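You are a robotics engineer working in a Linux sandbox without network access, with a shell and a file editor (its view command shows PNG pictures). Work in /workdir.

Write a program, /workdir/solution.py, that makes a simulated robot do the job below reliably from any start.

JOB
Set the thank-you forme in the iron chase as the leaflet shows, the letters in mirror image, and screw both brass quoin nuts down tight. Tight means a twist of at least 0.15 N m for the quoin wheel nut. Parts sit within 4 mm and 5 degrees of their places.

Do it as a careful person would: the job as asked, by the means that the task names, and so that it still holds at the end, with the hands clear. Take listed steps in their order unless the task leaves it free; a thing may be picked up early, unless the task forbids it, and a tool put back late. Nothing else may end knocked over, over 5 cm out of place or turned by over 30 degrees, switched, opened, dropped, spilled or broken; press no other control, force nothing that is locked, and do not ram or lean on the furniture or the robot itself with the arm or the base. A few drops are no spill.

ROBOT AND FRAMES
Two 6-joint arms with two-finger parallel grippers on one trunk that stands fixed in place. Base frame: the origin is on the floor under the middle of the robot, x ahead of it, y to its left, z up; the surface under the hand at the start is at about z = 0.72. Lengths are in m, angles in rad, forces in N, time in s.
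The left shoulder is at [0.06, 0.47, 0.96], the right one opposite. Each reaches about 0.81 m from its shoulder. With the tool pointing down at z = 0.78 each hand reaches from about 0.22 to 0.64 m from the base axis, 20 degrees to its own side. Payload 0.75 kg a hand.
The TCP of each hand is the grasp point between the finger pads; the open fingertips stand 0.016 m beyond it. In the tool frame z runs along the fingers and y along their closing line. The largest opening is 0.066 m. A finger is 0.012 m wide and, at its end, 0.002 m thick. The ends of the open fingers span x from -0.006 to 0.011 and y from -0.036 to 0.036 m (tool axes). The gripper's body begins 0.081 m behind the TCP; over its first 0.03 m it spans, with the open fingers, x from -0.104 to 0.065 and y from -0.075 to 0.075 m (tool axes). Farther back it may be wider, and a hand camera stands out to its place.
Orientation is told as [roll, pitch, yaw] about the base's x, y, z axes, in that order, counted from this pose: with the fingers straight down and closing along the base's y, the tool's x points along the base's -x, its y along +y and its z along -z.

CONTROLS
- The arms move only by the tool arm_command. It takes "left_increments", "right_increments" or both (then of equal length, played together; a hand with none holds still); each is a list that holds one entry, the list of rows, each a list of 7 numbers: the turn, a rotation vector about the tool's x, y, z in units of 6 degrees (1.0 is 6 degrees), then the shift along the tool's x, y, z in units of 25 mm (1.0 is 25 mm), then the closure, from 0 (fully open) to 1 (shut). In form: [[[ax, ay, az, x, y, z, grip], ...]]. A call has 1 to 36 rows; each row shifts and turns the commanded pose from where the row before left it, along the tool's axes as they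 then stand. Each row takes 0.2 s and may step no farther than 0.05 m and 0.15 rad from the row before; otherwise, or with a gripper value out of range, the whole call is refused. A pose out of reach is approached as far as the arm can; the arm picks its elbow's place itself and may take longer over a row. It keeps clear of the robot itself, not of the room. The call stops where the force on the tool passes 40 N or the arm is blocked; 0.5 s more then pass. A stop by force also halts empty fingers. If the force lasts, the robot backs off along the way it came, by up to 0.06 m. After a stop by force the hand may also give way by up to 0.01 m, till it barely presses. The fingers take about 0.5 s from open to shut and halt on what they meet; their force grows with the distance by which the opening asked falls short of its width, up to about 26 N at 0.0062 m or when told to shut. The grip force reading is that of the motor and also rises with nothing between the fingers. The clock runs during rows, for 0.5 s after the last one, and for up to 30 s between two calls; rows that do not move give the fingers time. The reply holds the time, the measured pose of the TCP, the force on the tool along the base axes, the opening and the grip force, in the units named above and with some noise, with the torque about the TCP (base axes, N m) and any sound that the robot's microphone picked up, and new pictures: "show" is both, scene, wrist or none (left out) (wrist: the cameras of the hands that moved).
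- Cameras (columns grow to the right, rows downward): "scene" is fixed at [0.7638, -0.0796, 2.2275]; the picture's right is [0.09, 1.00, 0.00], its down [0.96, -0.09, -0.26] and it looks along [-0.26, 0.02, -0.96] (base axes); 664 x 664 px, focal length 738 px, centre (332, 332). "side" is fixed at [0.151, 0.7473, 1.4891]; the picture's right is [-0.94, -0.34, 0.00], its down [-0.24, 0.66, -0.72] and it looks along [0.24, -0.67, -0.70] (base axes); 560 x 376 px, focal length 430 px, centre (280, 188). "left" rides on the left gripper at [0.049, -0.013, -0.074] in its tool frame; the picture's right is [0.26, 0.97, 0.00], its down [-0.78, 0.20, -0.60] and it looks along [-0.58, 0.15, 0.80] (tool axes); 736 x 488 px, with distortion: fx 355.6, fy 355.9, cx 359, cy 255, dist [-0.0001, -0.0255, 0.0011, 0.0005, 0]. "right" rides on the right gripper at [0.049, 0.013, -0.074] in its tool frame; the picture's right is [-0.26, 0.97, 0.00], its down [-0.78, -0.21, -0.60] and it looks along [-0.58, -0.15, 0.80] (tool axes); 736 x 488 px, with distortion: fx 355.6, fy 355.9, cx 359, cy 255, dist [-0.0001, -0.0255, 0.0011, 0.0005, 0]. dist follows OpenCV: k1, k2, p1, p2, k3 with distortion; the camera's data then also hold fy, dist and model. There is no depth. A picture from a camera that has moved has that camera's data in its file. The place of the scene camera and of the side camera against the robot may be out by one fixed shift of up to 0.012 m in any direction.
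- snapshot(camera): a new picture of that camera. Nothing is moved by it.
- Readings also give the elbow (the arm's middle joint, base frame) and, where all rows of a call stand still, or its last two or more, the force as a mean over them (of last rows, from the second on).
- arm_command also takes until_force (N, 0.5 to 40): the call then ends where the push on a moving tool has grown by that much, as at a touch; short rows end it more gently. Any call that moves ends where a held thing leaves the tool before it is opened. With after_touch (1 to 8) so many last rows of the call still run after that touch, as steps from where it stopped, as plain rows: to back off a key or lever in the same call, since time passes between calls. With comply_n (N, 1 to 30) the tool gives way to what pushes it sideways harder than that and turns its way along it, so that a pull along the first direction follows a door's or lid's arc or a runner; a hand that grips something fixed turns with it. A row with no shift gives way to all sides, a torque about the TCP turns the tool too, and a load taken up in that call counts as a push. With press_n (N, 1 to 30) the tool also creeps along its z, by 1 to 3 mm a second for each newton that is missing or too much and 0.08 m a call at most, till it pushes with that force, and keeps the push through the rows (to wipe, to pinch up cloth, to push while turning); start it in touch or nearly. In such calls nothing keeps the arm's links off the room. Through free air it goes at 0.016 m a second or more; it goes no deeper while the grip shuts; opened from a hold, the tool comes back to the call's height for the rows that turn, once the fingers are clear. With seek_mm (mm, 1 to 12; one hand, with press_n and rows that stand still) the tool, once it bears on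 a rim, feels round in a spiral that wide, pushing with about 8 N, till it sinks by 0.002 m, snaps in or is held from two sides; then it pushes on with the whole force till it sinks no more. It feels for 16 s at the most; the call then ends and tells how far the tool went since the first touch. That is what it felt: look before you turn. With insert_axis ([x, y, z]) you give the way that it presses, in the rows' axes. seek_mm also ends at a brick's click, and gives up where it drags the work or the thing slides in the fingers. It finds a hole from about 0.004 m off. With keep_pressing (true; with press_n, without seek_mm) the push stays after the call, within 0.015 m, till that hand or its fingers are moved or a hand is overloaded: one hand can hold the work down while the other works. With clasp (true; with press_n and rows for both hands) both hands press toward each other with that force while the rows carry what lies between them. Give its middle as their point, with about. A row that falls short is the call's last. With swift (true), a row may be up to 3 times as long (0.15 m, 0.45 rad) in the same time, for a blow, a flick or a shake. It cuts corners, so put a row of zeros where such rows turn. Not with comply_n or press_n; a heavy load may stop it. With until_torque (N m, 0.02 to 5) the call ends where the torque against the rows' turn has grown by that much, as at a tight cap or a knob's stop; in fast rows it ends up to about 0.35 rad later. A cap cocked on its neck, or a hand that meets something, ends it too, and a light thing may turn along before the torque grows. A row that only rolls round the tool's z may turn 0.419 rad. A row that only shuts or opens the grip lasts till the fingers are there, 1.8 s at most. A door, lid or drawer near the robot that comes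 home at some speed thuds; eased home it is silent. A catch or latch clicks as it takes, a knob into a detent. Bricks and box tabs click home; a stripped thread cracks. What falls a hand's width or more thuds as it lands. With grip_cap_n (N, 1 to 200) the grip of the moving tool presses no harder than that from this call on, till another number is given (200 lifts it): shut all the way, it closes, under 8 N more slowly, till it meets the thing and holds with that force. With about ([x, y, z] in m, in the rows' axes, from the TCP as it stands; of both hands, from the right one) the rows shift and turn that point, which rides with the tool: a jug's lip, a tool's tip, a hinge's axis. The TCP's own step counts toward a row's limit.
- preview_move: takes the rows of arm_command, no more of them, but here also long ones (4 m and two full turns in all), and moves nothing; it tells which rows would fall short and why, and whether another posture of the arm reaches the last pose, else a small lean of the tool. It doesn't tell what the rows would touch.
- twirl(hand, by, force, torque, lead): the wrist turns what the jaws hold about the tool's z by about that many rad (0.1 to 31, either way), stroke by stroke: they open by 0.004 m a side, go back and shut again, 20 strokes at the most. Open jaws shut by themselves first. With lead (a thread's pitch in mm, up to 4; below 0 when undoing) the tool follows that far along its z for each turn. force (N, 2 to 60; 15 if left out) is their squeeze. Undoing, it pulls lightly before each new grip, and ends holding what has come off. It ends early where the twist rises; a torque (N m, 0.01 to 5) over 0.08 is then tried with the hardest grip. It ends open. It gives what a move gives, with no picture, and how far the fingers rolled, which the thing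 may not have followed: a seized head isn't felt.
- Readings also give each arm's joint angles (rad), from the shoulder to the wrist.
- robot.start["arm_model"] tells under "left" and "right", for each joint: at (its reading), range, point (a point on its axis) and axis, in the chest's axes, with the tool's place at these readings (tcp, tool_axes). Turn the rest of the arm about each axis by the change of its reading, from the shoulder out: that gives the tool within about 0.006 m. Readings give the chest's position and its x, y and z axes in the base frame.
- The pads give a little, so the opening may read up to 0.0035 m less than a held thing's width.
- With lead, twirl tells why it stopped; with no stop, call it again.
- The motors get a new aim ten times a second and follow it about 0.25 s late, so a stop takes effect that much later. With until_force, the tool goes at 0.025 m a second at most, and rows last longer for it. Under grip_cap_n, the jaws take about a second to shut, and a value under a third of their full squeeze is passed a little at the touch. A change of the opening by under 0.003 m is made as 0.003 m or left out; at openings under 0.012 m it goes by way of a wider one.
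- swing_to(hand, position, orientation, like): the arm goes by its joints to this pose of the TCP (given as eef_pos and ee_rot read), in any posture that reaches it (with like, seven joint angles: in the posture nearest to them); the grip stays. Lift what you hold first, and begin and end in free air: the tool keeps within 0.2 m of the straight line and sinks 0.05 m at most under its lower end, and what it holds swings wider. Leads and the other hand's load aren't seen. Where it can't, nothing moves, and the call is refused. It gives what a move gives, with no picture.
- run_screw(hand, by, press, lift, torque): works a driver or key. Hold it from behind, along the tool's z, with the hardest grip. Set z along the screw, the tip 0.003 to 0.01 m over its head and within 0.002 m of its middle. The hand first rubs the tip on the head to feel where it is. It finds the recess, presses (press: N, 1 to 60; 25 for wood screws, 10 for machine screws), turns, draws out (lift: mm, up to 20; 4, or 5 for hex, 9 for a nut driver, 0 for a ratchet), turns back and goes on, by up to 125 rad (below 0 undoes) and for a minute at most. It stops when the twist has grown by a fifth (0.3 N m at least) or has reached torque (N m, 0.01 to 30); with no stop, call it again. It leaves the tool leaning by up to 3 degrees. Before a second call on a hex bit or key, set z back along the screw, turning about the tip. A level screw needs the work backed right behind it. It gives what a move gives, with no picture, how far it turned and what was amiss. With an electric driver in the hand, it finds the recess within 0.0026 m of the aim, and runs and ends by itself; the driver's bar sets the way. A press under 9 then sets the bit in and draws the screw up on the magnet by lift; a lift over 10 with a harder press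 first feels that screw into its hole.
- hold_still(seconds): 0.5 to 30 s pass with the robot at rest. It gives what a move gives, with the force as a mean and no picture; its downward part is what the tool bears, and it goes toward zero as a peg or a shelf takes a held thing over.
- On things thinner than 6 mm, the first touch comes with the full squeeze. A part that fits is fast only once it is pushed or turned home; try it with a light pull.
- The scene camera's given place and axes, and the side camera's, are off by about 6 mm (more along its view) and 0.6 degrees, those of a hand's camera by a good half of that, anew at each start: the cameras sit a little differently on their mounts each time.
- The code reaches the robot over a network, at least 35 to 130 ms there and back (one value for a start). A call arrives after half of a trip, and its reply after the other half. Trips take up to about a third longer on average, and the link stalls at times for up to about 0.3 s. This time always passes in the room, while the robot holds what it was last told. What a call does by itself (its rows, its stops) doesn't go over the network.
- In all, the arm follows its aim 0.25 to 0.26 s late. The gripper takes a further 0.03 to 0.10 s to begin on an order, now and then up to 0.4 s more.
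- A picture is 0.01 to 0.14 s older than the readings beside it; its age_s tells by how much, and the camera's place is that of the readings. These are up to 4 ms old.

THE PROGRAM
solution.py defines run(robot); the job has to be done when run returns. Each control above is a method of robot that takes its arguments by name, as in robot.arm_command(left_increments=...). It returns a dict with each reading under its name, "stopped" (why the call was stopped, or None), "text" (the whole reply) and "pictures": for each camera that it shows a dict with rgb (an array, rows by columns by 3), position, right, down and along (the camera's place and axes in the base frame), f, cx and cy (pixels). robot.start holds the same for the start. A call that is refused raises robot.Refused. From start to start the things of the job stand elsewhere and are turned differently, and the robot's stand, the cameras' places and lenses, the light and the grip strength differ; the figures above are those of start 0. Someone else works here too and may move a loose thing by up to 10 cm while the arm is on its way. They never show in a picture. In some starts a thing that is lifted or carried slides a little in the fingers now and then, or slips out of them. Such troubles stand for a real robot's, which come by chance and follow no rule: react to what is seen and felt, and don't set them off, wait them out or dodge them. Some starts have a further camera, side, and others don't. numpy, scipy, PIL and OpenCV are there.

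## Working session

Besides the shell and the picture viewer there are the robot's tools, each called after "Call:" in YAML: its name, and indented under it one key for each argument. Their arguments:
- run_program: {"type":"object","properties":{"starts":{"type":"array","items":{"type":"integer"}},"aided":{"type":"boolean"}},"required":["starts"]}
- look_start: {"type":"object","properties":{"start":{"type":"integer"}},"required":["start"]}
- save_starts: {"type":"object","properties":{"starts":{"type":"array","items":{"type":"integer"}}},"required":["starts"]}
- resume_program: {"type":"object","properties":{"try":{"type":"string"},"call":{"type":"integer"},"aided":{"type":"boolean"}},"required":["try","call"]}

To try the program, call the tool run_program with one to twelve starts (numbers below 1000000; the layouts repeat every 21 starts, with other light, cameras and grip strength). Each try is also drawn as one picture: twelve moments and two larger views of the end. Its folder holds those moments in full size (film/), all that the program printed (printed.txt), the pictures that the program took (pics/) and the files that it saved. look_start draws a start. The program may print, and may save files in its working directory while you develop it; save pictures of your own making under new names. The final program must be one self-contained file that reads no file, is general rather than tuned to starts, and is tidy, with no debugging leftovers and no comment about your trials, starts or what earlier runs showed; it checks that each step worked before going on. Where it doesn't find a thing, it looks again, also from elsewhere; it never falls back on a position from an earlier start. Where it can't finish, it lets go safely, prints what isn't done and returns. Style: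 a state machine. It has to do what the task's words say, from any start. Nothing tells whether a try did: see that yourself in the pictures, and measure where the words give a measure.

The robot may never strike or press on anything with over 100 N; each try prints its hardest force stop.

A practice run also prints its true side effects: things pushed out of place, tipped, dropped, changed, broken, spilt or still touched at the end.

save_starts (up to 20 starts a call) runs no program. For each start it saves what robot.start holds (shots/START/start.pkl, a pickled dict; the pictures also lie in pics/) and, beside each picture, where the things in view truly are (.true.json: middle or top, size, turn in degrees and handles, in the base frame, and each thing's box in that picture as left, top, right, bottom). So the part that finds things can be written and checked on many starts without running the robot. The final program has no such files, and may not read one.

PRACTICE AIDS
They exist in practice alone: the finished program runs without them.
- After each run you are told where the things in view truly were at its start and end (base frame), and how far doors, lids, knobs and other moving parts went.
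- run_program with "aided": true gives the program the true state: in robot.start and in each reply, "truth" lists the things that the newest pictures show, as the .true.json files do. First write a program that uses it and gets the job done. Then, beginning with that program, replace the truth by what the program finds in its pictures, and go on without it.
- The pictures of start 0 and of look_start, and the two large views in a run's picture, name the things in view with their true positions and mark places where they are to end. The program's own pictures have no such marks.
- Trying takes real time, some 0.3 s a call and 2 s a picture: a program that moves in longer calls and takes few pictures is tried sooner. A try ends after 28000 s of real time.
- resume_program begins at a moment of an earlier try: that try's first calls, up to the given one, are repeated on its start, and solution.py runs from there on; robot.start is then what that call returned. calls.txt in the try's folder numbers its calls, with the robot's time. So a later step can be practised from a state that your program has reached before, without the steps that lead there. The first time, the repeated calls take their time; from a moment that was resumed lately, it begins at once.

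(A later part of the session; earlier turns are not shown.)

```bash
cd /workdir; cat src/70_room.py src/60_parts.py src/62_tracking.py
```

```text
# ------------------------------------------------- the room and ways through it

TABLE_TOP = Box(shift(500, 0, TABLE - 50), (2000, 2000, 50))
STAND_FRONT, STAND_FOOT, STAND_TOP = 177.0, 766.0, 838.0
STAND = ([Box(shift(STAND_FRONT - 200, 0, STAND_FOOT), (400, 1400, STAND_TOP - STAND_FOOT))]
         + [Box(shift(x, y, 830), (150, 150, 190)) for x, y, _ in SHOULDERS.values()])
UNDER_STAND = Box(shift(STAND_FRONT - 200, 0, 0), (400, 1400, STAND_TOP))


def find_edge(view):
    """How far to the right a view of the whole table shows it bare."""
    x, y = np.meshgrid(np.arange(380, 760, 4), np.arange(-300, -800, -2), indexing="ij")
    points = np.stack([x, y, np.full_like(x, TABLE)], -1)
    shades, seen = np.log(view.colours(points) + 10), view.sees(points)
    shades -= np.median(shades[y > -SURE_TABLE], 0)
    bare = seen & (np.ptp(shades, axis=-1) < 0.12) & (np.abs(shades[..., 1]) < 0.5)
    return y[0, (bare.sum(0) < np.maximum(seen.sum(0) / 4, 5)) & (y[0] < -SURE_TABLE)].max(initial=y.min())


def clearance(points, boxes, most=40.0):
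    """The least distance of each set of points (last but one axis) from the boxes, up to most."""
    least = np.full(points.shape[:-2], float(most))
    middles = np.einsum("...ij->...j", points) / points.shape[-2]
    radii = length(points - middles[..., None, :]).max(-1)
    for box in boxes:
        near = box.distance(middles.reshape(-1, 3)).reshape(radii.shape) - radii < least
        if near.any():
            least[near] = np.minimum(least[near], box.distance(points[near]).min(-1))
    return least


class Room:
    """What is known to stand on the table."""

    def __init__(self):
        self.chase = None
        self.leaflet = leaflet_box(shift(560, 0, TABLE), 1600)
        self.edge = -SURE_TABLE
        self.loose = []
        self.placed = {}
        self.taken = []
        self.tried = []

    def walls(self):
        thick = (OUTSIDE[0] - INSIDE[0]) / 2
        x, y = (np.array(INSIDE) + thick) / 2
        return ([Box(self.chase @ shift(side * x, 0, 0), (thick, OUTSIDE[1], WALL)) for side in (1, -1)]
                + [Box(self.chase @ shift(0, side * y, 0), (OUTSIDE[0], thick, WALL)) for side in (1, -1)])

    def studs(self):
        return [Box(self.chase @ shift(*stud, 0), STUD) for stud in STUDS]

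    def bed(self):
        return Box(raised(self.chase, TABLE - BED), (*PLATE, BED - TABLE))

    def counter(self):
        """The counter beside the table's right edge, and the trays on it."""
        return [Box(shift(700, self.edge - gap - 200, TABLE), (1000, 400, high)) for gap, high in ((0, 72), (30, 108))]

    def on_bed(self, thing):
        return self.bed().distance(origin(thing.pose)[None])[0] < 1

    def boxes(self, *left_out):
        return [thing.box for thing in self.loose + list(self.placed.values()) if thing not in left_out]

    def blockers(self, *left_out):
        """What may hide a thing."""
        return STAND + [self.leaflet] + ([] if self.chase is None else self.walls() + self.studs()) + self.boxes(*left_out)

    def obstacles(self, *left_out):
        """What a part has to keep clear of."""
        return self.blockers(*left_out) + self.counter()

    def hazards(self, *left_out):
        """What a hand that comes from above has to keep clear of."""
        return self.obstacles(*left_out) + [self.bed(), UNDER_STAND]

    def distrust(self, hands):
        """A cost for hand poses that are much like those that have failed."""
        return sum(6 * np.exp(-(length(tip_of(hands) - tip_of(tried)) / 30) ** 2
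                              - 10 * (3 - (hands[..., :3, :3] * tried[:3, :3]).sum((-1, -2)))) for tried in self.tried)

    def forget(self, thing):
        self.loose = [other for other in self.loose if other is not thing]
        self.placed = {slot: other for slot, other in self.placed.items() if other is not thing}

    def spot(self, view):
        """Brings the loose things up to date with a view; gives its spotter and what it found."""
        spotter = Spotter(view, self.blockers(*self.loose), self.bed(), self.edge)
        found = [new for new in spotter.things() if not any(
            old.kind is not new.kind and old.score > new.score + 0.1 and old.overlaps(new) for old in self.loose)]
        self.loose = found + [old for old in self.loose
                              if not any(old.overlaps(new) for new in found) and not spotter.misses(old)]
        self.edge = min([self.edge] + [thing.box.surface(50)[:, 1].min() - 10 for thing in found if thing.score > 0.6])
        return spotter, found

    def route(self, arm, end):
        """The lowest clear way to a pose: up, across and down. On its way a stretched arm may dip."""
        points, boxes = arm.extent(), self.obstacles(arm.load) + [TABLE_TOP]
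        start, best = arm.pose, None
        haste = min(1, length(origin(end - start)[:2]) / 80)
        heights = tip_of(start)[2], tip_of(end)[2]
        detours = sorted(itertools.product(range(0, 260, 12), (0, -50, 50, -120)), key=lambda way: way[0] + abs(way[1]) / 3)
        for rise, bulge in detours:
            first, last = (raised(pose, max(0, min(heights) + rise - z)) for pose, z in zip((start, end), heights))
            across = sweep(arm.side, first, last, np.linspace(0, 1, 40), bulge)
            if arm.slack(across)[1:-1].min() < min(0.01, arm.slack(start)):
                continue
            wanted = np.minimum(10, 3 + 0.25 * np.minimum(*(length(origin(across - pose)) for pose in (start, end))))
            dips = haste * np.interp(arm.joints_for(across)[:, 2], [0.7, 1.5], [20, 6])
            spare = (clearance(moved(raised(across, -dips), points), boxes, 12) - wanted).min()
            if best is None or spare > best[0] + 0.5:
                best = spare, first, last, bulge
            if spare >= 0:
                break
        if best is None:
            raise Setback("no way to the pose")
        _, first, last, bulge = best
        legs = [sweep(arm.side, first, last, eased(first, last, 22 if arm.load else 30), bulge)]
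        if origin(first - start)[2] > 1:
            legs.insert(0, straight(start, first, eased(start, first, 20)))
        if origin(last - end)[2] > 1:
            legs.append(straight(last, end, eased(last, end, 20)))
        return np.concatenate(legs)

    def viewpoint(self, arm, sights, distance, facing=None, slant=0.0):
        """A pose from which the arm's camera has these points in clear view, from about that slant.

        Facing tells how far the hand is turned from pointing away from its shoulder; left out, it turns little.
        """
        target = sights.mean(0)
        away = np.arctan2(*(target - SHOULDERS[arm.side])[1::-1])
        turns = span(2.4, 0.3) if facing is None else facing + span(0.25, 0.25)
        yaw, lean, roll, far = grid(away + turns, span(0.9, 0.1), span(0.6, 0.15), [1.0, 1.2, 1.5])
        poses = hand_pose(0, 0, 0, yaw, lean, roll)
        camera = poses @ arm.mount
        ray = camera[:, :3, :3] @ [0, -0.34, 0.94]
        poses[:, :3, 3] += target - ray * (distance * far)[:, None] - origin(camera)
        cost = (np.arccos(-ray[:, 2]) - slant) ** 2 + 0.3 * roll ** 2 + 0.5 * (far - 1)
        cost += 0.02 * wrap(yaw - heading(arm.pose)) ** 2 * (facing is None)
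        poses, cost = (values[arm.slack(poses) > 0.08] for values in (poses, cost))
        cost += 1 - arm.blank.sees(moved(inverse(poses), sights)).mean(1)
        cost += 3 * (STAND[0].crossed(origin(poses @ arm.mount), sights) < 1).mean(1)
        for pose in poses[np.argsort(cost)[:300]]:
            placed = moved(pose, hand_points(FULL_OPENING))
            if placed[:, 2].min() > TABLE + 45 and clearance(placed[None], self.obstacles())[0] > 18:
                return pose
        return None
# --------------------------------------------------------------- the parts

def mirrored(half):
    return np.r_[half, np.multiply(half, [-1, 1])[::-1]]


def half_turned(half):
    return np.r_[half, np.negative(half)]


def quartered(quarter):
    return mirrored(np.r_[quarter, np.multiply(quarter, [1, -1])[::-1]])


# For each block its width, then its face's outline and holes as seen from above: (right, up), clockwise.
GLYPHS = {
    "T": (25, mirrored([(10.5, 18.7), (10.5, 12.3), (3.2, 12.3), (3.2, -18.7)])),
    "H": (30, quartered([(6.6, 3.2), (6.6, 18.7), (12.9, 18.7)])),
    "A": (32, mirrored([(3.5, 18.6), (14.1, -18.6), (7.3, -18.6), (4.7, -10.3)]), mirrored([(0, 6.5), (3.1, -4.9)])),
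    "N": (30, half_turned([(-13.2, 18.5), (-7, 18.5), (-7, -6.6), (6.4, 18.5), (13.2, 18.5)])),
    "K": (27, [(-11.5, 18.6), (-4.8, 18.6), (5.3, 3), (5.3, 18.6), (11.5, 18.6), (11.5, -18.6), (5.3, -18.6), (5.3, -3), (1.9, -3),
               (-4.8, -18.6), (-11.5, -18.6), (-2.3, 3.5)]),
    "Y": (28, mirrored([(0, 6.3), (5.2, 18.7), (12.1, 18.7), (3.2, -2.8), (3.2, -18.7)])),
    "O": (31, quartered([(0, 18.6), (6.9, 16.8), (12.3, 11.2), (14, 0)]),
          quartered([(0, 12.3), (3.7, 11.2), (6.8, 8.1), (7.5, 0)])),
    "U": (29, mirrored([(0, -12.2), (3.3, -11.3), (5.5, -8.8), (6.3, -5.7), (6.3, 18.7), (12.6, 18.7), (12.6, -6.3), (10.8, -12.3),
                        (6.4, -16.8), (0, -18.6)])),
    "heart": (28, mirrored([(0, 7), (2.7, 9.2), (5.8, 10), (9.4, 9), (11.7, 6.1), (12.1, 2.7), (11, -0.1),
                            (0, -12.9)])),
    "E": (24, [(-10, 18.5), (10, 18.5), (10, -18.5), (-10, -18.5), (-10, -12.2), (3.7, -12.2), (3.7, -3.1), (-8, -3.1),
               (-8, 3.1), (3.7, 3.1), (3.7, 12.2), (-10, 12.2)]),
    "L": (23, [(3.1, 18.6), (9.2, 18.6), (9.2, -18.6), (-9.2, -18.6), (-9.2, -12.5), (3.1, -12.5)]),
}
STENCIL_STEP = 0.5
QUOIN_HOLE = 9.4
QUOIN_ENDS = np.array([[88.0, 0, 0], [-88.0, 0, 0]])
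NUT_HOLE = 8.4


def stencil_of(*layers):
    """A picture (rows along x) of polygons, each painted with its value over the ones before."""
    half = int(max(length(np.array(polygon)).max() for polygon, _ in layers) / STENCIL_STEP) + 4
    image = np.zeros((2 * half + 1, 2 * half + 1), np.float32)
    for polygon, value in layers:
        cv2.fillPoly(image, [np.round((polygon[:, ::-1] / STENCIL_STEP + half) * 16).astype(np.int32)], value, shift=4)
    return image


class Kind:
    """A kind of part: its size and edges, and a stencil that is 1 where it has its tint and -1 where it has not.

    A tint is the logarithm of red over green and of green over blue, less the table's; without one, dark counts.
    """

    def __init__(self, name, size, period, rims, tint, stencil, stencil_z, body=()):
        self.name, self.size, self.period, self.rims, self.body = name, size, period, rims, list(body)
        self.tint, self.stencil, self.stencil_z = tint, stencil, stencil_z
        stride = max(2, len(stencil) // 60)
        inner = np.abs(cv2.blur(stencil, (3, 3))) > 0.99
        rows, columns = (axis * stride for axis in np.nonzero(inner[::stride, ::stride]))
        self.spots = np.c_[(np.c_[rows, columns] - len(stencil) // 2) * STENCIL_STEP, np.full(len(rows), stencil_z)]
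        self.tinted = stencil[rows, columns] > 0

    def shape(self, eye, whole=False):
        """The edges that show from the eye; whole, also those that need a bare background."""
        outlines = [outline.silhouette(eye, depth) for outline, depth in self.rims + self.body * whole]
        return sum(outlines[1:], outlines[0])

    def kernel(self, yaw, step):
        """The stencil, turned and coarsened, with weights that sum to 1 on the tint and to -1 off it."""
        middle, half = len(self.stencil) // 2, int(len(self.stencil) * STENCIL_STEP / step / 2) + 1
        warp = cv2.getRotationMatrix2D((middle, middle), np.degrees(yaw), STENCIL_STEP / step) + [0, 0, half - middle]
        kernel = cv2.warpAffine(cv2.blur(self.stencil, (3, 3)), warp, (2 * half + 1, 2 * half + 1))
        on, off = np.maximum(kernel, 0), np.maximum(-kernel, 0)
        return on / on.sum() - off / off.sum()


def block_kind(name, width, face, *holes):
    face, *holes = (np.array(polygon, float)[::-1, ::-1] * [1, -1] for polygon in (face, *holes))
    rims = [(rim(polygon, 23, 2, GREEN), 3) for polygon in [face] + [hole[::-1] for hole in holes]]
    stencil = stencil_of((rectangle(42, width), 1), (face, -1), *((hole, 1) for hole in holes))
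    return Kind(name, (42, width, 23), np.pi if name in "HNO" else 2 * np.pi, rims, (0.235, 0.39), stencil, 22,
                [(rim(rectangle(42, width), 20, 2, -YELLOW), 20)])


def bar_kind(name, long, wide, tint, contrast):
    stencil = stencil_of((rectangle(long + 24, wide + 24), -1), (rectangle(long + 8, wide + 8), 0),
                         (rectangle(long, wide), 1))
    return Kind(name, (long, wide, 14), np.pi, [(rim(rectangle(long, wide), 14, 3, -contrast), 14)], tint, stencil, 7)


BLOCKS = {name: block_kind(name, *glyph) for name, glyph in GLYPHS.items()}
WIDE = bar_kind("wide furniture", 144, 27, (0.145, 0.27), YELLOW)
NARROW = bar_kind("narrow furniture", 150, 16, (0.23, 0.14), RED)
REGLET = bar_kind("reglet", 144, 12, (0.8, 0.05), RED)
QUOIN = Kind("quoin", (176, 26, 14), np.pi,
             [(rim(rectangle(176, 26), 14, 3, BRIGHT, True), 0), (rim(circle(QUOIN_HOLE, 24), 14, 2, BRIGHT), 0)], None,
             stencil_of((circle(24, 16), -1), (circle(13, 16), 0), (circle(8, 16), 1)), 14)
NUT = Kind("nut", (24, 24, 8), 0,
           [(rim(circle(24, 32), 8, 3, -YELLOW), 8), (rim(circle(NUT_HOLE, 16), 8, 2, YELLOW), 0)], (0.18, 0.6),
           stencil_of((circle(44, 16), -1), (circle(32, 16), 0), (circle(23, 16), 1), (circle(11, 16), -1)), 7)
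KINDS = [*BLOCKS.values(), WIDE, NARROW, REGLET, QUOIN, NUT]


@dataclass(eq=False)
class Thing:
    kind: Kind
    pose: np.ndarray
    score: float = 0.0

    @property
    def box(self):
        return Box(self.pose, self.kind.size)

    def overlaps(self, other):
        """Whether the two cannot both be where they are taken to be."""
        def reaches(one, two):
            spine = np.outer(np.linspace(-0.5, 0.5, 21), [one.kind.size[0] - one.kind.size[1], 0, 0]) + [0, 0, 4]
            return two.box.distance(moved(one.pose, spine)).min() < one.kind.size[1] / 4
        return reaches(self, other) or reaches(other, self)


class Spotter:
    """Finds the parts that lie on the table or on the chase's bed in one view."""
    STEP = 2.0

    def __init__(self, view, blockers, bed, edge):
        self.view, self.blockers, self.bed = view, blockers, bed
        x, y = np.meshgrid(np.arange(126, 820, 4 * self.STEP), np.arange(-780, 740, 4 * self.STEP), indexing="ij")
        points = np.stack([x, y, np.full_like(x, TABLE + 14)], -1)
        clear = self.clear(points.reshape(-1, 3)).reshape(x.shape)
        middle = clear & (y > edge) & (y < SURE_TABLE)
        if middle.sum() > 100:
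            view.arm.table_colour = np.median(np.log(view.colours(points[middle]) + 10), 0)
        left, top, wide, high = cv2.boundingRect(clear.astype(np.uint8))
        steps = np.moveaxis(np.mgrid[:4 * high + 1, :4 * wide + 1, :1], 0, -1)[:, :, 0]
        self.points = points[top, left] * [1, 1, 0] + self.STEP * steps
        self.open = self.clear(self.points.reshape(-1, 3) + [0, 0, TABLE + 14]).reshape(steps.shape[:2])
        self.maps = {}

    def clear(self, points):
        """Whether these points are in view, near enough and seen steeply enough."""
        way = self.view.eye - points
        return self.view.sees(points, self.blockers) & (length(way) < 450) & (way[:, 2] > 0.65 * length(way))

    def shades(self, points):
        """The tints (as complex numbers) and the lightness at these points."""
        red, green, blue = np.moveaxis(np.log(self.view.colours(points) + 10) - self.view.arm.table_colour, -1, 0)
        return red - green + 1j * (green - blue), green

    def tone(self, kind, points):
        """How far the colours at these points have the kind's tint, from 0 to 1; on a block, 0 is ink."""
        tints, lightness = self.shades(points)
        dark = np.clip(-lightness / 0.8, 0, 1)
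        if kind.tint is None:
            return dark
        ratio = tints / complex(*kind.tint)
        tinted = np.minimum(np.abs(ratio), 1) * np.exp(-(np.angle(ratio) / 0.4) ** 2)
        return 0.5 + (tinted - dark * (1 - tinted) ** 0.5) / 2 if kind.name in BLOCKS else tinted

    def candidates(self, kind):
        """Rough poses at which the kind's stencil fits."""
        if kind.tint not in self.maps:
            tone = self.tone(kind, self.points + [0, 0, TABLE + kind.stencil_z])
            unknown = 0.5 if kind.name in BLOCKS else 0.2
            self.maps[kind.tint] = np.where(self.open, tone, unknown).astype(np.float32)
        tone = self.maps[kind.tint]
        if (tone > 0.7).sum() < 4:
            return []
        yaws = [0.0] if kind in (QUOIN, NUT) else np.arange(0, kind.period - 0.01, np.pi / min(kind.size[0] // 2.3, 45))
        scores = np.array([cv2.filter2D(tone, -1, kind.kernel(yaw, self.STEP)) for yaw in yaws])
        best = scores.max(0)
        peaks = np.argwhere((best == ndimage.maximum_filter(best, 13)) & (best > 0.35))
        return [Thing(kind, level(*self.points[i, j, :2], TABLE, yaws[scores[:, i, j].argmax()]), best[i, j])
                for i, j in peaks]

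    def on_bare_table(self, thing):
        ring = moved(thing.pose, rim(rectangle(*np.add(thing.kind.size[:2], 16)), 0, 4, BRIGHT).points)
        tints, lightness = self.shades(ring[self.view.sees(ring, self.blockers + [thing.box])])
        return ((np.abs(tints) < 0.17) & (lightness > -0.9)).sum() / max(len(tints), 1)

    def check(self, rough):
        """The thing with its edges fitted and a score from 0 to 1 for how well it matches."""
        kind, pose = rough.kind, rough.pose
        if self.bed.distance(origin(pose)[None])[0] < 1:
            pose = raised(pose, BED - origin(pose)[2])
        if kind is QUOIN:
            poses = pose @ turn(2, span(np.pi / 2, 0.015))
            pose = poses[edge_scores(self.view, kind.rims[0][0], poses, 1.5).argmax()]
        spread = [3 if kind is QUOIN else kind.size[0] / 12, 3, 0, 0, 0, 0.08 if kind.period else 0]
        found = fit_pose([self.view], kind.shape, pose, spread, (7, 5, 4), self.blockers)
        thing, spots = Thing(kind, found.pose), moved(found.pose, kind.spots)
        clear, tone = self.clear(spots), self.tone(kind, spots)
        on, off = clear & kind.tinted, clear & ~kind.tinted
        in_view = self.clear(moved(found.pose, kind.rims[0][0].points)).mean()
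        if min(in_view, on.sum() / kind.tinted.sum()) > (0.55 if kind.size[0] > 100 else 0.85) and off.any():
            thing.score = ((tone[on].mean() - tone[off].mean()) * found.share * (0.6 + 0.4 * in_view)
                           * min(1, self.on_bare_table(thing) / 0.7))
        return thing

    def misses(self, thing):
        """Whether the thing's place is in full view and the thing is not there."""
        return self.clear(thing.box.surface(15)).all() and self.check(thing).score < 0.1

    def things(self, least=0.35):
        rough = [thing for kind in KINDS for thing in self.candidates(kind)]
        rough = [thing for thing in rough if not any(
            other.kind.tint == thing.kind.tint and other.score > thing.score + 0.12
            and length(origin(other.pose - thing.pose)) < 25 for other in rough)]
        kept = []
        for thing in sorted(map(self.check, rough), key=lambda thing: -thing.score):
            if thing.score > least and not any(thing.overlaps(other) for other in kept):
                kept.append(thing)
        return kept
def find_near(view, thing, reach, blockers):
    """Fits a thing that lies within reach of its last known pose."""
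    kind = thing.kind
    outline = visible_outline(view, kind.shape, thing.pose, blockers)
    swing = reach / kind.size[0] * 1.5 * bool(kind.period)
    x, y, yaw = grid(span(reach, 1.2), span(reach, 1.2), span(swing, 2.5 / kind.size[0]))
    poses = thing.pose @ level(x, y, 0, yaw)
    scores = -0.002 * (np.hypot(x, y) + np.abs(yaw) * kind.size[0] / 2)
    if len(outline.points):
        scores += edge_scores(view, outline, poses, 1.0)
    spread = [2, 2, 0.2, 0, 0, 3 / kind.size[0] * bool(kind.period)]
    return fit_pose([view], kind.shape, poses[scores.argmax()], spread, (7, 5, 4), blockers)


def find_in_hand(view, arm, standing=False):
    """Fits the load. While it stands, its height is known; in the air it may have slid down or been pushed about."""
    tip = level(*tip_of(arm.pose), heading(arm.pose))
    held = inverse(tip) @ arm.pose @ arm.in_hand

    def fitted(spread, reaches, sunk=0.0, pivot=0.0):
        return fit([view], lambda eye: arm.load.kind.shape(eye, whole=True),
                   lambda values: [tip @ turn(1, pivot) @ twist(values) @ held],
                   np.array(spread), reaches, np.array([0, 0, -sunk, 0, 0, 0]))

    def best(fits):
        return max(fits, key=lambda found: found.matched)

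    if standing:
        near = fitted([1.5, 0.5, 0.3, 0.005, 0.005, 0.015], (8, 5, 4, 4))
    else:
        near = best(fitted([0.2, 0.3, 1.5, 0.005, 0.03, 0.008], (5, 4, 4), sunk) for sunk in (0, 2.5, 5))
    pivots = [0.0] if standing or near.share > 0.7 else span(0.75, 0.15)
    far = best(fitted([2, 0.7, 1.5, 0.015, 0.04, 0.02], (22, 15, 10, 7, 5, 4), pivot=pivot) for pivot in pivots)
    return far if far.matched > 1.15 * near.matched else near


def centred(in_hand, grip):
    """A part's pose in the hand once the fingers have shut on it, which takes up any error across them."""
    error = untwist(in_hand @ grip)
    return twist(error * [1, 0, 1, 0, 1, 0]) @ inverse(grip)


def find_on_stud(view, seat):
    """Fits a nut that is somewhere on the stud over this seat."""
    return max((fit_pose([view], NUT.shape, raised(seat, height), [0.6, 0.6, 2, 0, 0, 0], (8, 5, 4))
                for height in (0, 3, 6, 9)), key=lambda found: found.matched)
```

```bash
cd /workdir/dev; cat src_dummy 2>/dev/null; cat lg.py | head -40; cat t64.py; cat t65.py; python lg.py 023_start35 915 965
```

```text
"""lg.py RUN FROM TO [short]: the log between two call numbers, compact."""
import re,sys
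def show(run,a,b,short=False):
    n=0; out=[]
    for l in open(f'/workdir/runs/{run}/log.txt'):
        l=re.sub(r'\s+',' ',l.strip()); m=re.search(r'#(\d+)',l)
        if m: n=int(m.group(1))
        if not a<=n<=b or 'stops so far' in l or l.startswith('>>') and 'stopped' in l: continue
        if re.match(r'#\d+ t\d+',l):
            w=l.split()
            if w[3] in('choose','next_slot','carry','survey','search'): continue
            out.append('\n%s %s %s:'%(w[0],w[3],w[4][:5] if len(w)>4 else '')); continue
        if short and l.startswith(('align','settle')): continue
        if ' spot' in l[:12] and short: continue
        l=re.sub(r'^#\d+ ','',l).replace('contact miss ','').replace('[ ','[').replace(' ]',']'); l=re.sub(r' doubt \[.*?\]','',l)
        if short: l=re.sub(r' q3 [\d.]+| sh [\d.]+ n \d+| true-fit.*','',l)
        out.append(l[:150 if not l.startswith('!!') else 90]+' |')
    print(' '.join(out))
if __name__=='__main__': show(sys.argv[1],int(sys.argv[2]),int(sys.argv[3]),len(sys.argv)>4)
from replay import *
from core import *
T=Try(sys.argv[1]); ims=[]
for n in map(int,sys.argv[2:]):
    while not T.cs[n][2].get('pictures'): n+=1
    j,v=T.view(n); im=viz.pic(v); cv2.putText(im,str(n),(5,20),0,.7,(255,255,0),2); ims.append(im)
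viz.save('a',viz.sheet(ims,2))
from replay import *
from core import *
T=Try(sys.argv[1])
for n in map(int,sys.argv[2:]):
    j=T.job(n); rep=T.cs[n][2]
    print(n,T.cs[n][0],[x[1] for x in T.states if x[0]<n][-1], 'thing',j.thing.kind.name,origin(j.thing.pose),np.degrees(heading(j.thing.pose)).round())
    for a in j.arms:
        a.read(rep); a.drift=np.eye(4)
        if T.cs[n][1].get('hand')==a.side or a.side+'_increments' in T.cs[n][1]:
            print('  ',a.side,'tip',tip_of(a.pose),'z axis',a.pose[:3,2].round(2).tolist(),'x axis',a.pose[:3,0].round(2).tolist(),'q',a.joints.round(2).tolist(),'F',rep[a.side+'_contact_force'])
            print('   body clear',[round(float(clearance(moved(a.pose,BODY_POINTS)[None],[b],200)[0])) for b in STAND+[j.room.leaflet,TABLE_TOP]])
    for t in rep.get('truth') or []:
        if 'narrow' in t['name']: print('   ',t['name'],np.array(t['centre'])*1000,t['yaw'])
spot nut:0.94 E:0.51 edge -702 | 
#917 grasp nut: plan awk 10.3 left tilt 32 tip [-2.5 0. 4.1] w 24 gap [0. 0.] 399.1 -62.4 745.0 139.7d | near nut sh 1.00 n 48 moved [-0. 0. -0.1 -0. -0. -0.] | settle 1.8 -> 1.8 in 0 | [-0.8 0.5 0.1] F [-2.9 1.9 4.6] tq -0.03 op 36.0 q3 2.15 | settle 1.0 -> 1.0 in 0 | in hand sh 1.00 n 36 [0.8 0.1 -0.1 -0. -0. 0.] open 22.5 | in hand sh 0.92 n 33 [-0.1 0. -0.9 0. -0.5 0.] open 22.5 | 
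#929 start_nut nut: in hand sh 1.00 n 36 [0.1 0. 0.2 0. 0. -0.] open 22.5 true-fit [6.1 1.1] z-52.2 40.4d | settle 1.6 -> 0.6 in 2 | [-0. -0.1 1.1] F [-10.1 15.6 8.1] tq 0.11 op 22.5 q3 1.24 | [-1.1 -2.5 4.2] F [-7.8 9.7 5.8] tq 0.03 op 22.5 q3 1.07 | [-0.8 2.1 -3.1] F [8.1 -8.2 -7.5] tq 0.06 op 22.5 q3 1.08 | held False | settle 1.3 -> 1.3 in 0 | [0.5 -2.5 3.8] F [-4. 7.6 7.] tq 0.04 op 22.5 q3 1.24 | [7.5 -2.4 9.7] F [-4.4 5.4 6.8] tq -0.05 op 8.1 q3 1.06 | [0.1 0.9 -2.4] F [10. -10.4 -8.1] tq 0.04 op 8.1 q3 1.06 | held False | settle 7.9 -> 7.8 in 2 | [-3.2 -7.6 9.7] F [-6.1 8.1 9.] tq 0.02 op 8.1 q3 1.23 | [7.7 -1.6 9.7] F [-3.9 6.7 7.9] tq -0.07 op 8.1 q3 1.05 | [0. 1.4 -1.3] F [10.8 -11.3 -6.4] tq 0.02 op 8.1 q3 1.06 | held False | !! #955 start_nut: the nut is not where it was | 
#955 recover nut: 
#958 check_stud nut: on stud [-1. 0. -0.3] sh 0.10 n 5 | spot L:0.50 edge -702 |
```

```bash
cd /workdir; cat src/30_sight.py src/50_chase.py; cat dev/hook.py; cat dev/replay.py
```

```text
# ------------------------------------------------------------------- sight

BRIGHT = np.array([1.0, 1.0, 1.0]) / 3
YELLOW = np.array([0.0, 1.0, -1.0])
RED = np.array([1.0, -1.25, 0.25])
GREEN = np.array([0.0, 1.3, -0.5])


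@dataclass
class Outline:
    """Points on edges; across each edge, going outward, the colour rises along contrast."""
    points: np.ndarray
    along: np.ndarray
    outward: np.ndarray
    contrast: np.ndarray
    either_way: np.ndarray

    def __getitem__(self, keep):
        return Outline(*(field[keep] for field in vars(self).values()))

    def __add__(self, other):
        return Outline(*(np.concatenate(pair) for pair in zip(vars(self).values(), vars(other).values())))

    def placed(self, pose):
        rotation = pose[:3, :3].T
        return Outline(moved(pose, self.points), self.along @ rotation, self.outward @ rotation,
                       self.contrast, self.either_way)

    def faces(self, eye):
        return ((eye - self.points) * self.outward).sum(1) > 0

    def silhouette(self, eye, depth):
        """The outline of a prism with this top rim: its foot where the wall is in view."""
        return Outline(self.points - np.outer(self.faces(eye), [0, 0, depth]), self.along, self.outward,
                       self.contrast, self.either_way)


def rim(corners, z, step, contrast, either_way=False):
    """Outline of a level polygon, counter-clockwise about its inside."""
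    corners = np.c_[corners, np.full(len(corners), z)]
    corners = corners[length(corners - np.roll(corners, 1, 0)) > 0]
    points, along = [], []
    for start, end in zip(corners, np.roll(corners, -1, 0)):
        count = max(1, round(length(end - start) / step))
        points.append(start + np.outer((np.arange(count) + 0.5) / count, end - start))
        along.append(np.tile((end - start) / length(end - start), (count, 1)))
    points, along = np.concatenate(points), np.concatenate(along)
    return Outline(points, along, np.cross(along, [0, 0, 1]), np.tile(contrast, (len(points), 1)),
                   np.full(len(points), either_way))


def rectangle(long, wide):
    return np.array([[1, 1], [-1, 1], [-1, -1], [1, -1]]) * [long / 2, wide / 2]


def circle(diameter, count):
    angles = np.arange(count) * 2 * np.pi / count
    return np.c_[np.cos(angles), np.sin(angles)] * diameter / 2 / np.cos(np.pi / count)


class View:
    """A picture and the pose of its camera (right, down, along)."""

    def __init__(self, picture, pose=None):
        axes = np.array([picture["right"], picture["down"], picture["along"]]).T
        self.pose = frame(axes, np.array(picture["position"]) * 1000) if pose is None else pose
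        self.rgb = cv2.GaussianBlur(picture["rgb"].astype(np.float32), (0, 0), 0.7)
        self.focal = np.array([picture["f"], picture.get("fy", picture["f"])])
        self.centre = np.array([picture["cx"], picture["cy"]])
        self.distortion = picture.get("dist", np.zeros(5))
        self.free = np.zeros(self.rgb.shape[:2], np.uint8)
        self.free[3:-3, 3:-3] = 1

    @property
    def eye(self):
        return origin(self.pose)

    def project(self, points):
        local = (points - self.eye) @ self.pose[:3, :3]
        x, y = (local[..., i] / np.maximum(local[..., 2], 1.0) for i in (0, 1))
        k1, k2, p1, p2, k3 = self.distortion
        r2 = np.minimum(x * x + y * y, 2.0)
        gain = 1 + r2 * (k1 + r2 * (k2 + r2 * k3))
        bent = [x * gain + 2 * p1 * x * y + p2 * (r2 + 2 * x * x), y * gain + p1 * (r2 + 2 * y * y) + 2 * p2 * x * y]
        return np.clip(np.stack(bent, -1) * self.focal + self.centre, -9000, 9000)

    def rays(self, pixels):
        """Unit vectors through these pixels, in the camera's own frame."""
        plain = ((pixels - self.centre) / self.focal).reshape(-1, 1, 2)
        plain = cv2.undistortPoints(plain.astype(float), np.eye(3), np.array(self.distortion, float)).reshape(-1, 2)
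        rays = np.c_[plain, np.ones(len(plain))]
        return (rays / length(rays)[:, None]).reshape(pixels.shape[:-1] + (3,))

    def on_level(self, pixels, z):
        """The points at height z that show at these pixels."""
        rays = self.rays(pixels) @ self.pose[:3, :3].T
        return self.eye + rays * ((z - self.eye[2]) / np.minimum(rays[..., 2], -1e-3))[..., None]

    def segments(self):
        """The ends of the long straight edges in the picture."""
        grey = np.clip(20 * np.sqrt(self.rgb @ BRIGHT), 0, 255).astype(np.uint8)
        lines = cv2.createLineSegmentDetector().detect(grey)[0]
        ends = np.zeros((0, 2, 2)) if lines is None else lines.reshape(-1, 2, 2).astype(float)
        return ends[(length(ends[:, 0] - ends[:, 1]) > 30) & (self.sample(self.free, ends.mean(1)) > 0)]

    def hide(self, points, margin):
        """Blinds the view to the hull of these points."""
        hull = cv2.convexHull(np.round(self.project(points)).astype(np.int32))
        cv2.fillConvexPoly(self.free, hull, 0)
        cv2.polylines(self.free, [hull], True, 0, 2 * margin + 1)

    @staticmethod
    def sample(image, pixels):
        flat = pixels.reshape(-1, 2).astype(np.float32)
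        rows = np.resize(flat, (len(flat) // 1024 + 1, 1024, 2))
        values = cv2.remap(image, rows, None, cv2.INTER_LINEAR).reshape((-1,) + image.shape[2:])
        return values[:len(flat)].reshape(pixels.shape[:-1] + image.shape[2:])

    def colours(self, points):
        return self.sample(self.rgb, self.project(points))

    def sees(self, points, blockers=()):
        seen = self.sample(self.free, self.project(points)) > 0
        for box in blockers:
            seen &= box.crossed(self.eye, points) > 0.985
        return seen

    def normals(self, outline):
        """Where an outline lies in the picture, with its direction and its outward normal there."""
        pixels = self.project(outline.points)
        along = self.project(outline.points + 0.1 * outline.along) - pixels
        along /= length(along)[:, None] + 1e-12
        normal = along[:, ::-1] * [1, -1]
        outward = self.project(outline.points + 0.1 * outline.outward) - pixels
        return pixels, along, normal * np.sign((outward * normal).sum(1))[:, None]

    def edges(self, outline, reach):
        """For each point the strongest edge within reach (px): its pixel, its normal and whether it is clear."""
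        pixels, along, normal = self.normals(outline)
        across = np.arange(-reach - 1, reach + 2)
        strips = (pixels[:, None, None] + across[:, None, None] * normal[:, None, None]
                  + np.arange(-2, 3)[:, None] * along[:, None, None])
        profile = (self.sample(self.rgb, strips).mean(2) * outline.contrast[:, None]).sum(2)
        slope = profile[:, 2:] - profile[:, :-2]
        slope = np.where(outline.either_way[:, None], np.abs(slope), slope)
        slope *= self.sample(self.free, strips[:, 1:-1, 2])
        before, middle, after = slope[:, :-2], slope[:, 1:-1], slope[:, 2:]
        peaks = np.where((middle >= before) & (middle > after), middle, 0)
        best = (np.sqrt(np.maximum(peaks, 0)) * (1 - 0.5 * (across[2:-2] / reach) ** 2)).argmax(1)
        before, middle, after, peak = (a[np.arange(len(best)), best] for a in (before, middle, after, peaks))
        offset = across[2:-2][best] + np.clip(0.5 * (after - before) / (2 * middle - before - after + 1e-6), -1, 1)
        return pixels + offset[:, None] * normal, normal, peak > 2.5


@dataclass
class Fit:
    """Share tells how much of the outline lies on edges; least_share how much lies near edges in its worse direction."""
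    values: np.ndarray
    doubt: np.ndarray
    matched: int
    share: float
    least_share: float
    pose: np.ndarray


def visible_outline(view, shape, pose, blockers=()):
    outline = shape(moved(inverse(pose), view.eye[None])[0])
    return outline[view.sees(moved(pose, outline.points), blockers)]


def fit(views, shape, poses_of, spread, reaches, start=None, blockers=()):
    """Finds the values for which the shape, at poses_of(values) in the views, lies on their edges.

    The values are taken to lie about spread from zero. Edges are sought within each of the reaches (px) in turn.
    """
    spread = np.maximum(spread, 1e-6)
    values = np.zeros(len(spread)) if start is None else start
    prior = np.diag(1 / spread ** 2)

    def misses(trial):
        return np.concatenate([((view.project(moved(pose, points)) - pixels) * normal).sum(1)
                               for pose, (view, points, pixels, normal) in zip(poses_of(trial), matches)])

    for reach in reaches:
        matches, facings, clears = [], [], []
        for view, pose in zip(views, poses_of(values)):
            outline = visible_outline(view, shape, pose, blockers)
            pixels, normal, clear = view.edges(outline.placed(pose), reach)
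            matches.append((view, outline.points[clear], pixels[clear], normal[clear]))
            facings.append(outline.outward[:, :2] ** 2)
            clears.append(clear)
        errors = misses(values)
        slopes = np.array([(misses(values + nudge) - errors) / nudge.sum() for nudge in np.diag(spread / 1000)]).T
        for scale in (reach, reach / 1.5, reach / 2, reach / 3):
            weighted = slopes.T / (1 + (errors / scale) ** 2) ** 2
            information = weighted @ slopes + prior
            step = -np.linalg.solve(information, weighted @ errors + prior @ values)
            values, errors = values + step, errors + slopes @ step
    clears, facings = np.concatenate(clears), np.concatenate(facings)
    matched = int((np.abs(errors) < reaches[-1] / 3).sum())
    return Fit(values, np.sqrt(np.diag(np.linalg.inv(information))), matched, matched / max(len(clears), 1),
               ((clears @ facings + 0.5) / (facings.sum(0) + 1)).min(), poses_of(values)[0])


def fit_pose(views, shape, guess, spread, reaches=(8, 5, 3, 3), blockers=()):
    """Fits a pose that lies within about spread of the guess, along and about the guess's own axes."""
    return fit(views, shape, lambda values: [guess @ twist(values)] * len(views), np.array(spread, float), reaches,
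               blockers=blockers)


def edge_scores(view, outline, poses, aside):
    """How well an outline meets edges in the view at each of the poses, by the colours so far to its sides."""
    outside, inside = (view.project(moved(poses, outline.points + way * outline.outward)) for way in (aside, -aside))
    rise = ((view.sample(view.rgb, outside) - view.sample(view.rgb, inside)) * outline.contrast).sum(-1)
    rise = np.where(outline.either_way, np.abs(rise), rise)
    return (np.tanh(rise / 20) * view.sample(view.free, outside) * view.sample(view.free, inside)).mean(-1)
# --------------------------------------------------------------- the chase

TABLE = 720.0
SURE_TABLE = 470.0
BED = 726.0
WALL = 14.0
INSIDE = (177.6, 204.2)
OUTSIDE = (209.6, 236.2)
PLATE = (226.0, 272.6)
FRAME_RIMS = rim(rectangle(*INSIDE)[::-1], WALL, 4, BRIGHT) + rim(rectangle(*OUTSIDE), WALL, 4, BRIGHT)
FRAME_BAND = rim(rectangle(*(np.add(INSIDE, OUTSIDE) / 2)), WALL, 10, BRIGHT)
STUDS = ((-75.1, 13.3), (0.0, -88.2))
STUD = (8.0, 8.0, 22.7)


def chase_shape(eye):
    """The chase's dark frame where it stands out against what lies behind it."""
    return FRAME_RIMS[~FRAME_RIMS.faces(eye)]


def frame_scores(view, poses):
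    """How much the view looks like a dark frame at each of these poses, from 0 to 1."""
    samples = [view.project(moved(poses, FRAME_BAND.points + aside * FRAME_BAND.outward)) for aside in (0, 14, -22)]
    dark, outer, inner = (np.log(view.sample(view.rgb, pixels) @ BRIGHT + 8) for pixels in samples)
    free = np.prod([view.sample(view.free, pixels) for pixels in samples], 0)
    return (np.clip(np.minimum(outer, inner) - dark, -0.1, 0.3) * free).mean(1) / 0.3


def find_chase(view):
    """The chase's rough pose from a view of the whole table, and how sure that is."""
    x, y = grid(500 + span(220, 5), span(300, 5))
    found = [(level(x, y, BED, yaw), frame_scores(view, level(x, y, BED, yaw))) for yaw in span(0.3, 0.06)]
    poses, scores = max(found, key=lambda pair: pair[1].max())
    return poses[scores.argmax()], scores.max()


class Calibration:
    """Finds the chase's pose and the arms' joint offsets from the hands' views of the chase."""
    CHASE_SPREAD = [25, 25, 0.02]
    ERROR_SPREAD = [0.016, 0.007, 0.007, 0.05, 0.05, 0.05, 0.004, 0.004]

    def __init__(self, rough):
        self.rough = rough
        self.spread = np.array(self.CHASE_SPREAD + 2 * self.ERROR_SPREAD)
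        self.values = np.zeros(len(self.spread))
        self.views = []

    def chase_at(self, values):
        return self.rough @ level(values[..., 0], values[..., 1], 0, values[..., 2])

    @staticmethod
    def columns(arm):
        return slice(3, 11) if arm.side == "left" else slice(11, 19)

    def seen_at(self, view, values):
        """Where the chase would show in a view that was taken with other offsets."""
        camera = view.arm.camera(view.joints, values[..., self.columns(view.arm)])
        return view.pose @ inverse(camera) @ self.chase_at(values)

    def square_up(self, views):
        """Offsets for which the straight edges round the chase run along its sides."""
        planes = []
        for view in views:
            ends = view.segments()
            near = np.abs(moved(inverse(self.rough), view.on_level(ends.mean(1), BED))[:, :2]) < np.add(OUTSIDE, 90) / 2
            rays = view.rays(ends[near.all(1)])
            planes.append(np.cross(rays[:, 0], rays[:, 1]))

        def misses(change):
            sides = [(inverse(view.pose) @ self.seen_at(view, self.values + change * self.spread))[:3, :2] for view in views]
            return np.concatenate([np.abs(plane @ side).min(1) / 0.002 for plane, side in zip(planes, sides)] + [change])

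        change = np.zeros(len(self.values))
        for scale in (10, 4, 1.5):
            change = least_squares(misses, change, loss="cauchy", f_scale=scale, max_nfev=15).x
        return self.values + change * self.spread

    def slide(self, views, values):
        """The chase shifted to where the views show its frame best."""
        trials = np.tile(values, (31 * 31, 1))
        trials[:, :2] = np.stack(grid(span(45, 3), span(45, 3)), -1)
        return trials[sum(frame_scores(view, self.seen_at(view, trials)) for view in views).argmax()]

    def refine(self, views, values):
        return fit(views, chase_shape, lambda trial: [self.seen_at(view, trial) for view in views],
                   self.spread, (16, 12, 9, 7, 5, 4, 4), values)

    def first_fit(self, views):
        """The best fit to these views alone, begun from several places."""
        guess, best = self.slide(views, self.square_up(views)), None
        for offset in sorted(itertools.product((0, -6, 6), repeat=2), key=length):
            found = self.refine(views, guess + np.r_[offset, np.zeros(len(guess) - 2)])
            best = found if best is None or found.share > best.share else best
            if best.share > 0.92:
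                break
        return best

    def merged(self, views, values):
        """Values that come nearest to these for the new views and to the present ones for the earlier views."""
        wanted = ([(view, inverse(self.seen_at(view, values))) for view in views]
                  + [(view, inverse(self.seen_at(view, self.values))) for view in self.views])

        def misses(scaled):
            return np.concatenate([untwist(back @ self.seen_at(view, scaled * self.spread)) * [2, 2, 2, 200, 200, 200]
                                   for view, back in wanted] + [scaled])

        return least_squares(misses, values / self.spread, max_nfev=15).x * self.spread

    def add(self, views):
        """Takes in one arm's views and says whether they agree with the chase's shape."""
        found = self.first_fit(views)
        if found.share < 0.8 or found.matched < 30 * len(views):
            return False
        self.values = self.refine(self.views + views, self.merged(views, found.values)).values
        self.views += views
        for view in self.views:
            view.arm.errors = self.values[self.columns(view.arm)]
        return True
import pickle, time, traceback, io, zlib, base64
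np.set_printoptions(precision=1, suppress=True, linewidth=200)


class Recorder:
    """Development aid: keeps every reply so that a try can be replayed."""
    def __init__(self, robot):
        self.robot, self.start, self.Refused = robot, robot.start, robot.Refused
        self.file = open('calls.pkl', 'wb'); self.n = 0; self.truth = {}; self.last = robot.start
        self.keep('start', {}, robot.start)
    def keep(self, name, args, reply):
        r = dict(reply) if isinstance(reply, dict) else reply
        if isinstance(r, dict) and 'time_s' in r: self.last = reply
        if isinstance(r, dict) and name != 'start':
            for l in r.get('text', '').split('\n'):
                if l and l != 'taken' and not l.startswith(('left_', 'right_', 'left joints', 'right joints', 'time', 'chest', 'truth', 'stops so far')): log('   >> #%d' % self.n, l[:200])
        if isinstance(r, dict) and r.get('pictures'):
            r['pictures'] = {k: dict(p, rgb=cv2.imencode('.png', p['rgb'])[1]) for k, p in r['pictures'].items()}
        pickle.dump((name, args, r), self.file); self.file.flush()
    def __getattr__(self, name):
        def call(**args):
            self.n += 1
            try: reply = getattr(self.robot, name)(**args)
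            except self.Refused as e:
                self.keep(name, args, str(e)); raise
            self.keep(name, args, reply)
            return reply
        return call


def freeze(job, extra=None):
    class P(pickle.Pickler):
        def persistent_id(s, o):
            if o is job.robot: return 'robot'
            if isinstance(o, Kind): return o.name
            if isinstance(o, np.ndarray) and o.ndim == 3 and o.shape[0] > 300 and o.shape[2] == 3: return 'none'
            if isinstance(o, Calibration): return 'none'
            if isinstance(o, type) and globals().get(o.__name__) is o: return 'class ' + o.__name__
    f = io.BytesIO(); P(f).dump(({k: v for k, v in vars(job).items() if not callable(v)}, extra)); return zlib.compress(f.getvalue())


def thaw(blob, robot):
    class U(pickle.Unpickler):
        def persistent_load(s, k):
            if k.startswith('class '): return globals()[k[6:]]
            return robot if k == 'robot' else None if k == 'none' else [x for x in KINDS if x.name == k][0]
    d, extra = U(io.BytesIO(zlib.decompress(blob))).load(); job = Job(robot); vars(job).update(d)
    for k, v in vars(Room()).items(): vars(job.room).setdefault(k, v)
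    for a in job.arms: vars(a).setdefault('table_colour', np.full(3, np.log(130)))
    return job, extra


LOG = None
def log(*a):
    if LOG: print(*a, file=LOG, flush=True)
def xyw(P): return '%.1f %.1f %.1f %.1fd' % (*origin(P), np.degrees(heading(P)))
def tilt_of(P): return round(float(np.degrees(np.arccos(min(1, abs(P[2, 2]))))))


def instrument(job):
    rb = job.robot; G = globals(); states = open('states.pkl', 'wb')
    def truth_of(thing):
        best = None
        for t in rb.last.get('truth') or []:
            c = np.array(t['centre']) * 1000; d = c - origin(thing @ shift(0, 0, 7))
            if best is None or length(d[:2]) < length(best[0][:2]): best = d, t
        return '' if best is None or length(best[0][:2]) > 15 else ' true-fit %s z%.1f %.1fd' % (best[0][:2], best[1]['foot_top_z'][0] * 1000 - origin(thing)[2], wrap(best[1]['yaw'] - np.degrees(heading(thing)), 90))
    def wrapf(name, after):
        f = G[name]
        def g(*a, **k):
            r = f(*a, **k); after(r, *a, **k); return r
        G[name] = g
    wrapf('find_near', lambda r, v, t, *a: log('   #%d near' % rb.n, t.kind.name, 'sh %.2f n %d' % (r.share, r.matched), 'moved', untwist(inverse(t.pose) @ r.pose) * [1, 1, 1, 57, 57, 57], 'doubt', r.doubt[:3], truth_of(r.pose)))
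    wrapf('find_in_hand', lambda r, v, a, **k: log('   #%d in hand sh %.2f n %d' % (rb.n, r.share, r.matched), r.values * [1, 1, 1, 57, 57, 57], 'open %.1f' % a.opening, truth_of(r.pose)))
    wrapf('plan_transfer', lambda p, *a: log('   plan NONE') if p is None else log('   plan', 'awk %.1f' % p.awkwardness, p.arm.side, 'tilt', tilt_of(p.grip), 'tip', tip_of(p.grip), 'w', p.width, 'skew %d %.0f' % (tilt_of(p.skew), np.degrees(heading(p.skew))) * (not np.allclose(p.skew, np.eye(4))), 'staged' if p.staged else 'gap %s' % origin(job.goal - p.target)[:2], xyw(p.target)))
    wrapf('plan_push', lambda p, room, arms, t, goal, axis, *a, **k: log('   push dir %.0f' % np.degrees(axis), 'gaps', gaps_to(room.chase, t, goal), *(['NONE'] if p is None else [p.arm.side, 'tilt', tilt_of(p.start), 'open', p.opening, 'stroke %.1f' % length(origin(p.end - p.start))])))
    def wrapm(cls, name, after, before=lambda *a, **k: None):
        f = getattr(cls, name)
        def g(*a, **k):
            b = before(*a, **k); r = f(*a, **k); after(b, r, *a, **k); return r
        setattr(cls, name, g)
    wrapm(Arm, 'settle', lambda b, r, a, T, *x: log('     settle %.1f -> %.1f in %d' % (b[0], a.miss(T), rb.n - b[1])), lambda a, T, *x: (a.miss(T), rb.n))
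    F = lambda a: np.array(a.reply[a.side + '_contact_force'])
    wrapm(Arm, 'follow', lambda b, r, a, T, *x, **k: k.get('free', True) or log('     #%d contact miss' % rb.n, tip_of(a.pose) - tip_of(T[-1]), 'F', F(a), 'tq %.2f' % a.torque, 'op %.1f' % a.opening, 'q3 %.2f' % a.joints[2]))
    wrapf('find_on_stud', lambda r, v, seat: log('   #%d on stud' % rb.n, origin(inverse(seat) @ r.pose), 'sh %.2f n %d' % (r.share, r.matched)))
    wrapf('plan_stroke', lambda r, *a: job.slot.turns or log('   stroke', r[0].side, len(r[1]), 'tilt', tilt_of(r[1][0])))
    wrapf('plan_delivery', lambda p, room, slot, old, aside: np.allclose(p.target, old.target) or log('   delivery', 'staged' if p.staged else 'gap %s' % origin(job.goal - p.target)[:2], xyw(p.target)))
    wrapm(Arm, 'wring', lambda b, r, a, *x: log('     wring', r, 'tq %.2f' % a.torque, 'J6 turned %.2f' % (a.joints[5] - b)), lambda a, *x: a.joints[5])
    wrapm(Arm, 'held_down', lambda b, r, a: log('     held', r))
    wrapm(Job, 'align', lambda b, r, j, v: log('     align', tip_of(j.arm.pose) - b), lambda j, v: tip_of(j.arm.pose))
    wrapm(Room, 'spot', lambda b, r, *a: log('   #%d spot' % rb.n, ' '.join('%s:%.2f' % (t.kind.name[:3], t.score) for t in r[1]), 'edge %.0f' % job.room.edge))
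    step = job.step
    def logged(state):
        log('#%d t%.0f cpu%.0f %s %s' % (rb.n, rb.last['time_s'], time.process_time(), state.__name__, job.slot.kind.name if job.to_do else ''))
        pickle.dump((rb.n, state.__name__, freeze(job)), states); states.flush()
        return step(state)
    job.step = logged


def run(robot):
    global LOG
    LOG = open('log.txt', 'w'); robot = Recorder(robot); G = globals(); real = print
    G['print'] = lambda *a, **k: (real(*a, **k), k or real('!! #%d' % robot.n, *a, file=LOG, flush=True))
    if 'RESUME' in G:
        job, first = thaw(base64.b64decode(RESUME[1]), robot)[0], RESUME[0]
        if 'before' in G: before(job)
    else:
        job, first = Job(robot), 'prepare'
        if 'choose_slots' in G: job.to_do = choose_slots(job)
    instrument(job)
    try:
        state = getattr(job, first)
        while state and robot.n < G.get('MOST_CALLS', 2600): state = job.step(state)
        print('to do', len(job.to_do))
        pickle.dump((robot.n, 'end', freeze(job)), open('states.pkl', 'ab'))
        if 'after' in G: after(job)
    except Exception:
        traceback.print_exc(); log(traceback.format_exc())
"""Helpers to look into a recorded try."""
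from fake import *
import core,viz,io,zlib,sys
src=open('/workdir/dev/hook.py').read(); exec(src[:src.index('LOG = None')],core.__dict__)
np.set_printoptions(precision=1,suppress=True,linewidth=200)
class Try:
    def __init__(s,run):
        s.run=run; s.cs=calls(run); s.states=[]
        with open(f'/workdir/runs/{run}/states.pkl','rb') as f:
            while True:
                try: s.states.append(pickle.load(f))
                except EOFError: break
    def job(s,n,after=False):
        """The job as it entered the state in which call n was made (or the next state)."""
        k=max(i for i,x in enumerate(s.states) if x[0]<n)+after
        r=Holder(); r.start=unpack(s.cs[0][2]); r.Refused=Exception; return core.thaw(s.states[k][2],r)[0]
    def view(s,n,job=None):
        job=job or s.job(n); rep=unpack(s.cs[n][2]); side=list(rep['pictures'])[0]; a=[x for x in job.arms if x.side==side][0]
        a.read(rep); a.drift=np.eye(4); job.arm=a; return job,a.view_of(rep['pictures'][side])
    def blob(s,n,name=None):
        import base64
        x=[x for x in s.states if x[0]==n and name in (None,x[1])][-1]; return x[1],base64.b64encode(x[2]).decode()
def edges_pic(v,shape,pose,blockers=(),reach=4,im=None,s=1):
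    im=viz.pic(v,s) if im is None else im; o=visible_outline(v,shape,pose,blockers).placed(pose)
    if len(o.points):
        px,nr,ok=v.edges(o,reach); p=v.project(o.points); good=ok&(length(px-p)<1.4); viz.dots(im,p[good],(0,255,0),s,1); viz.dots(im,p[~good],(255,0,0),s,1)
    return im
def state(T,n,name=None):
    x=[x for x in T.states if x[0]==n and name in (None,x[1])][0]
    r=Holder(); r.start=unpack(T.cs[0][2]); r.Refused=Exception; return core.thaw(x[2],r)[0]
```

```bash
cd /workdir/dev; export OMP_NUM_THREADS=1 OPENBLAS_NUM_THREADS=1; python t64.py 023_start35 930 954 957 1172
```

```text
(no output)
```

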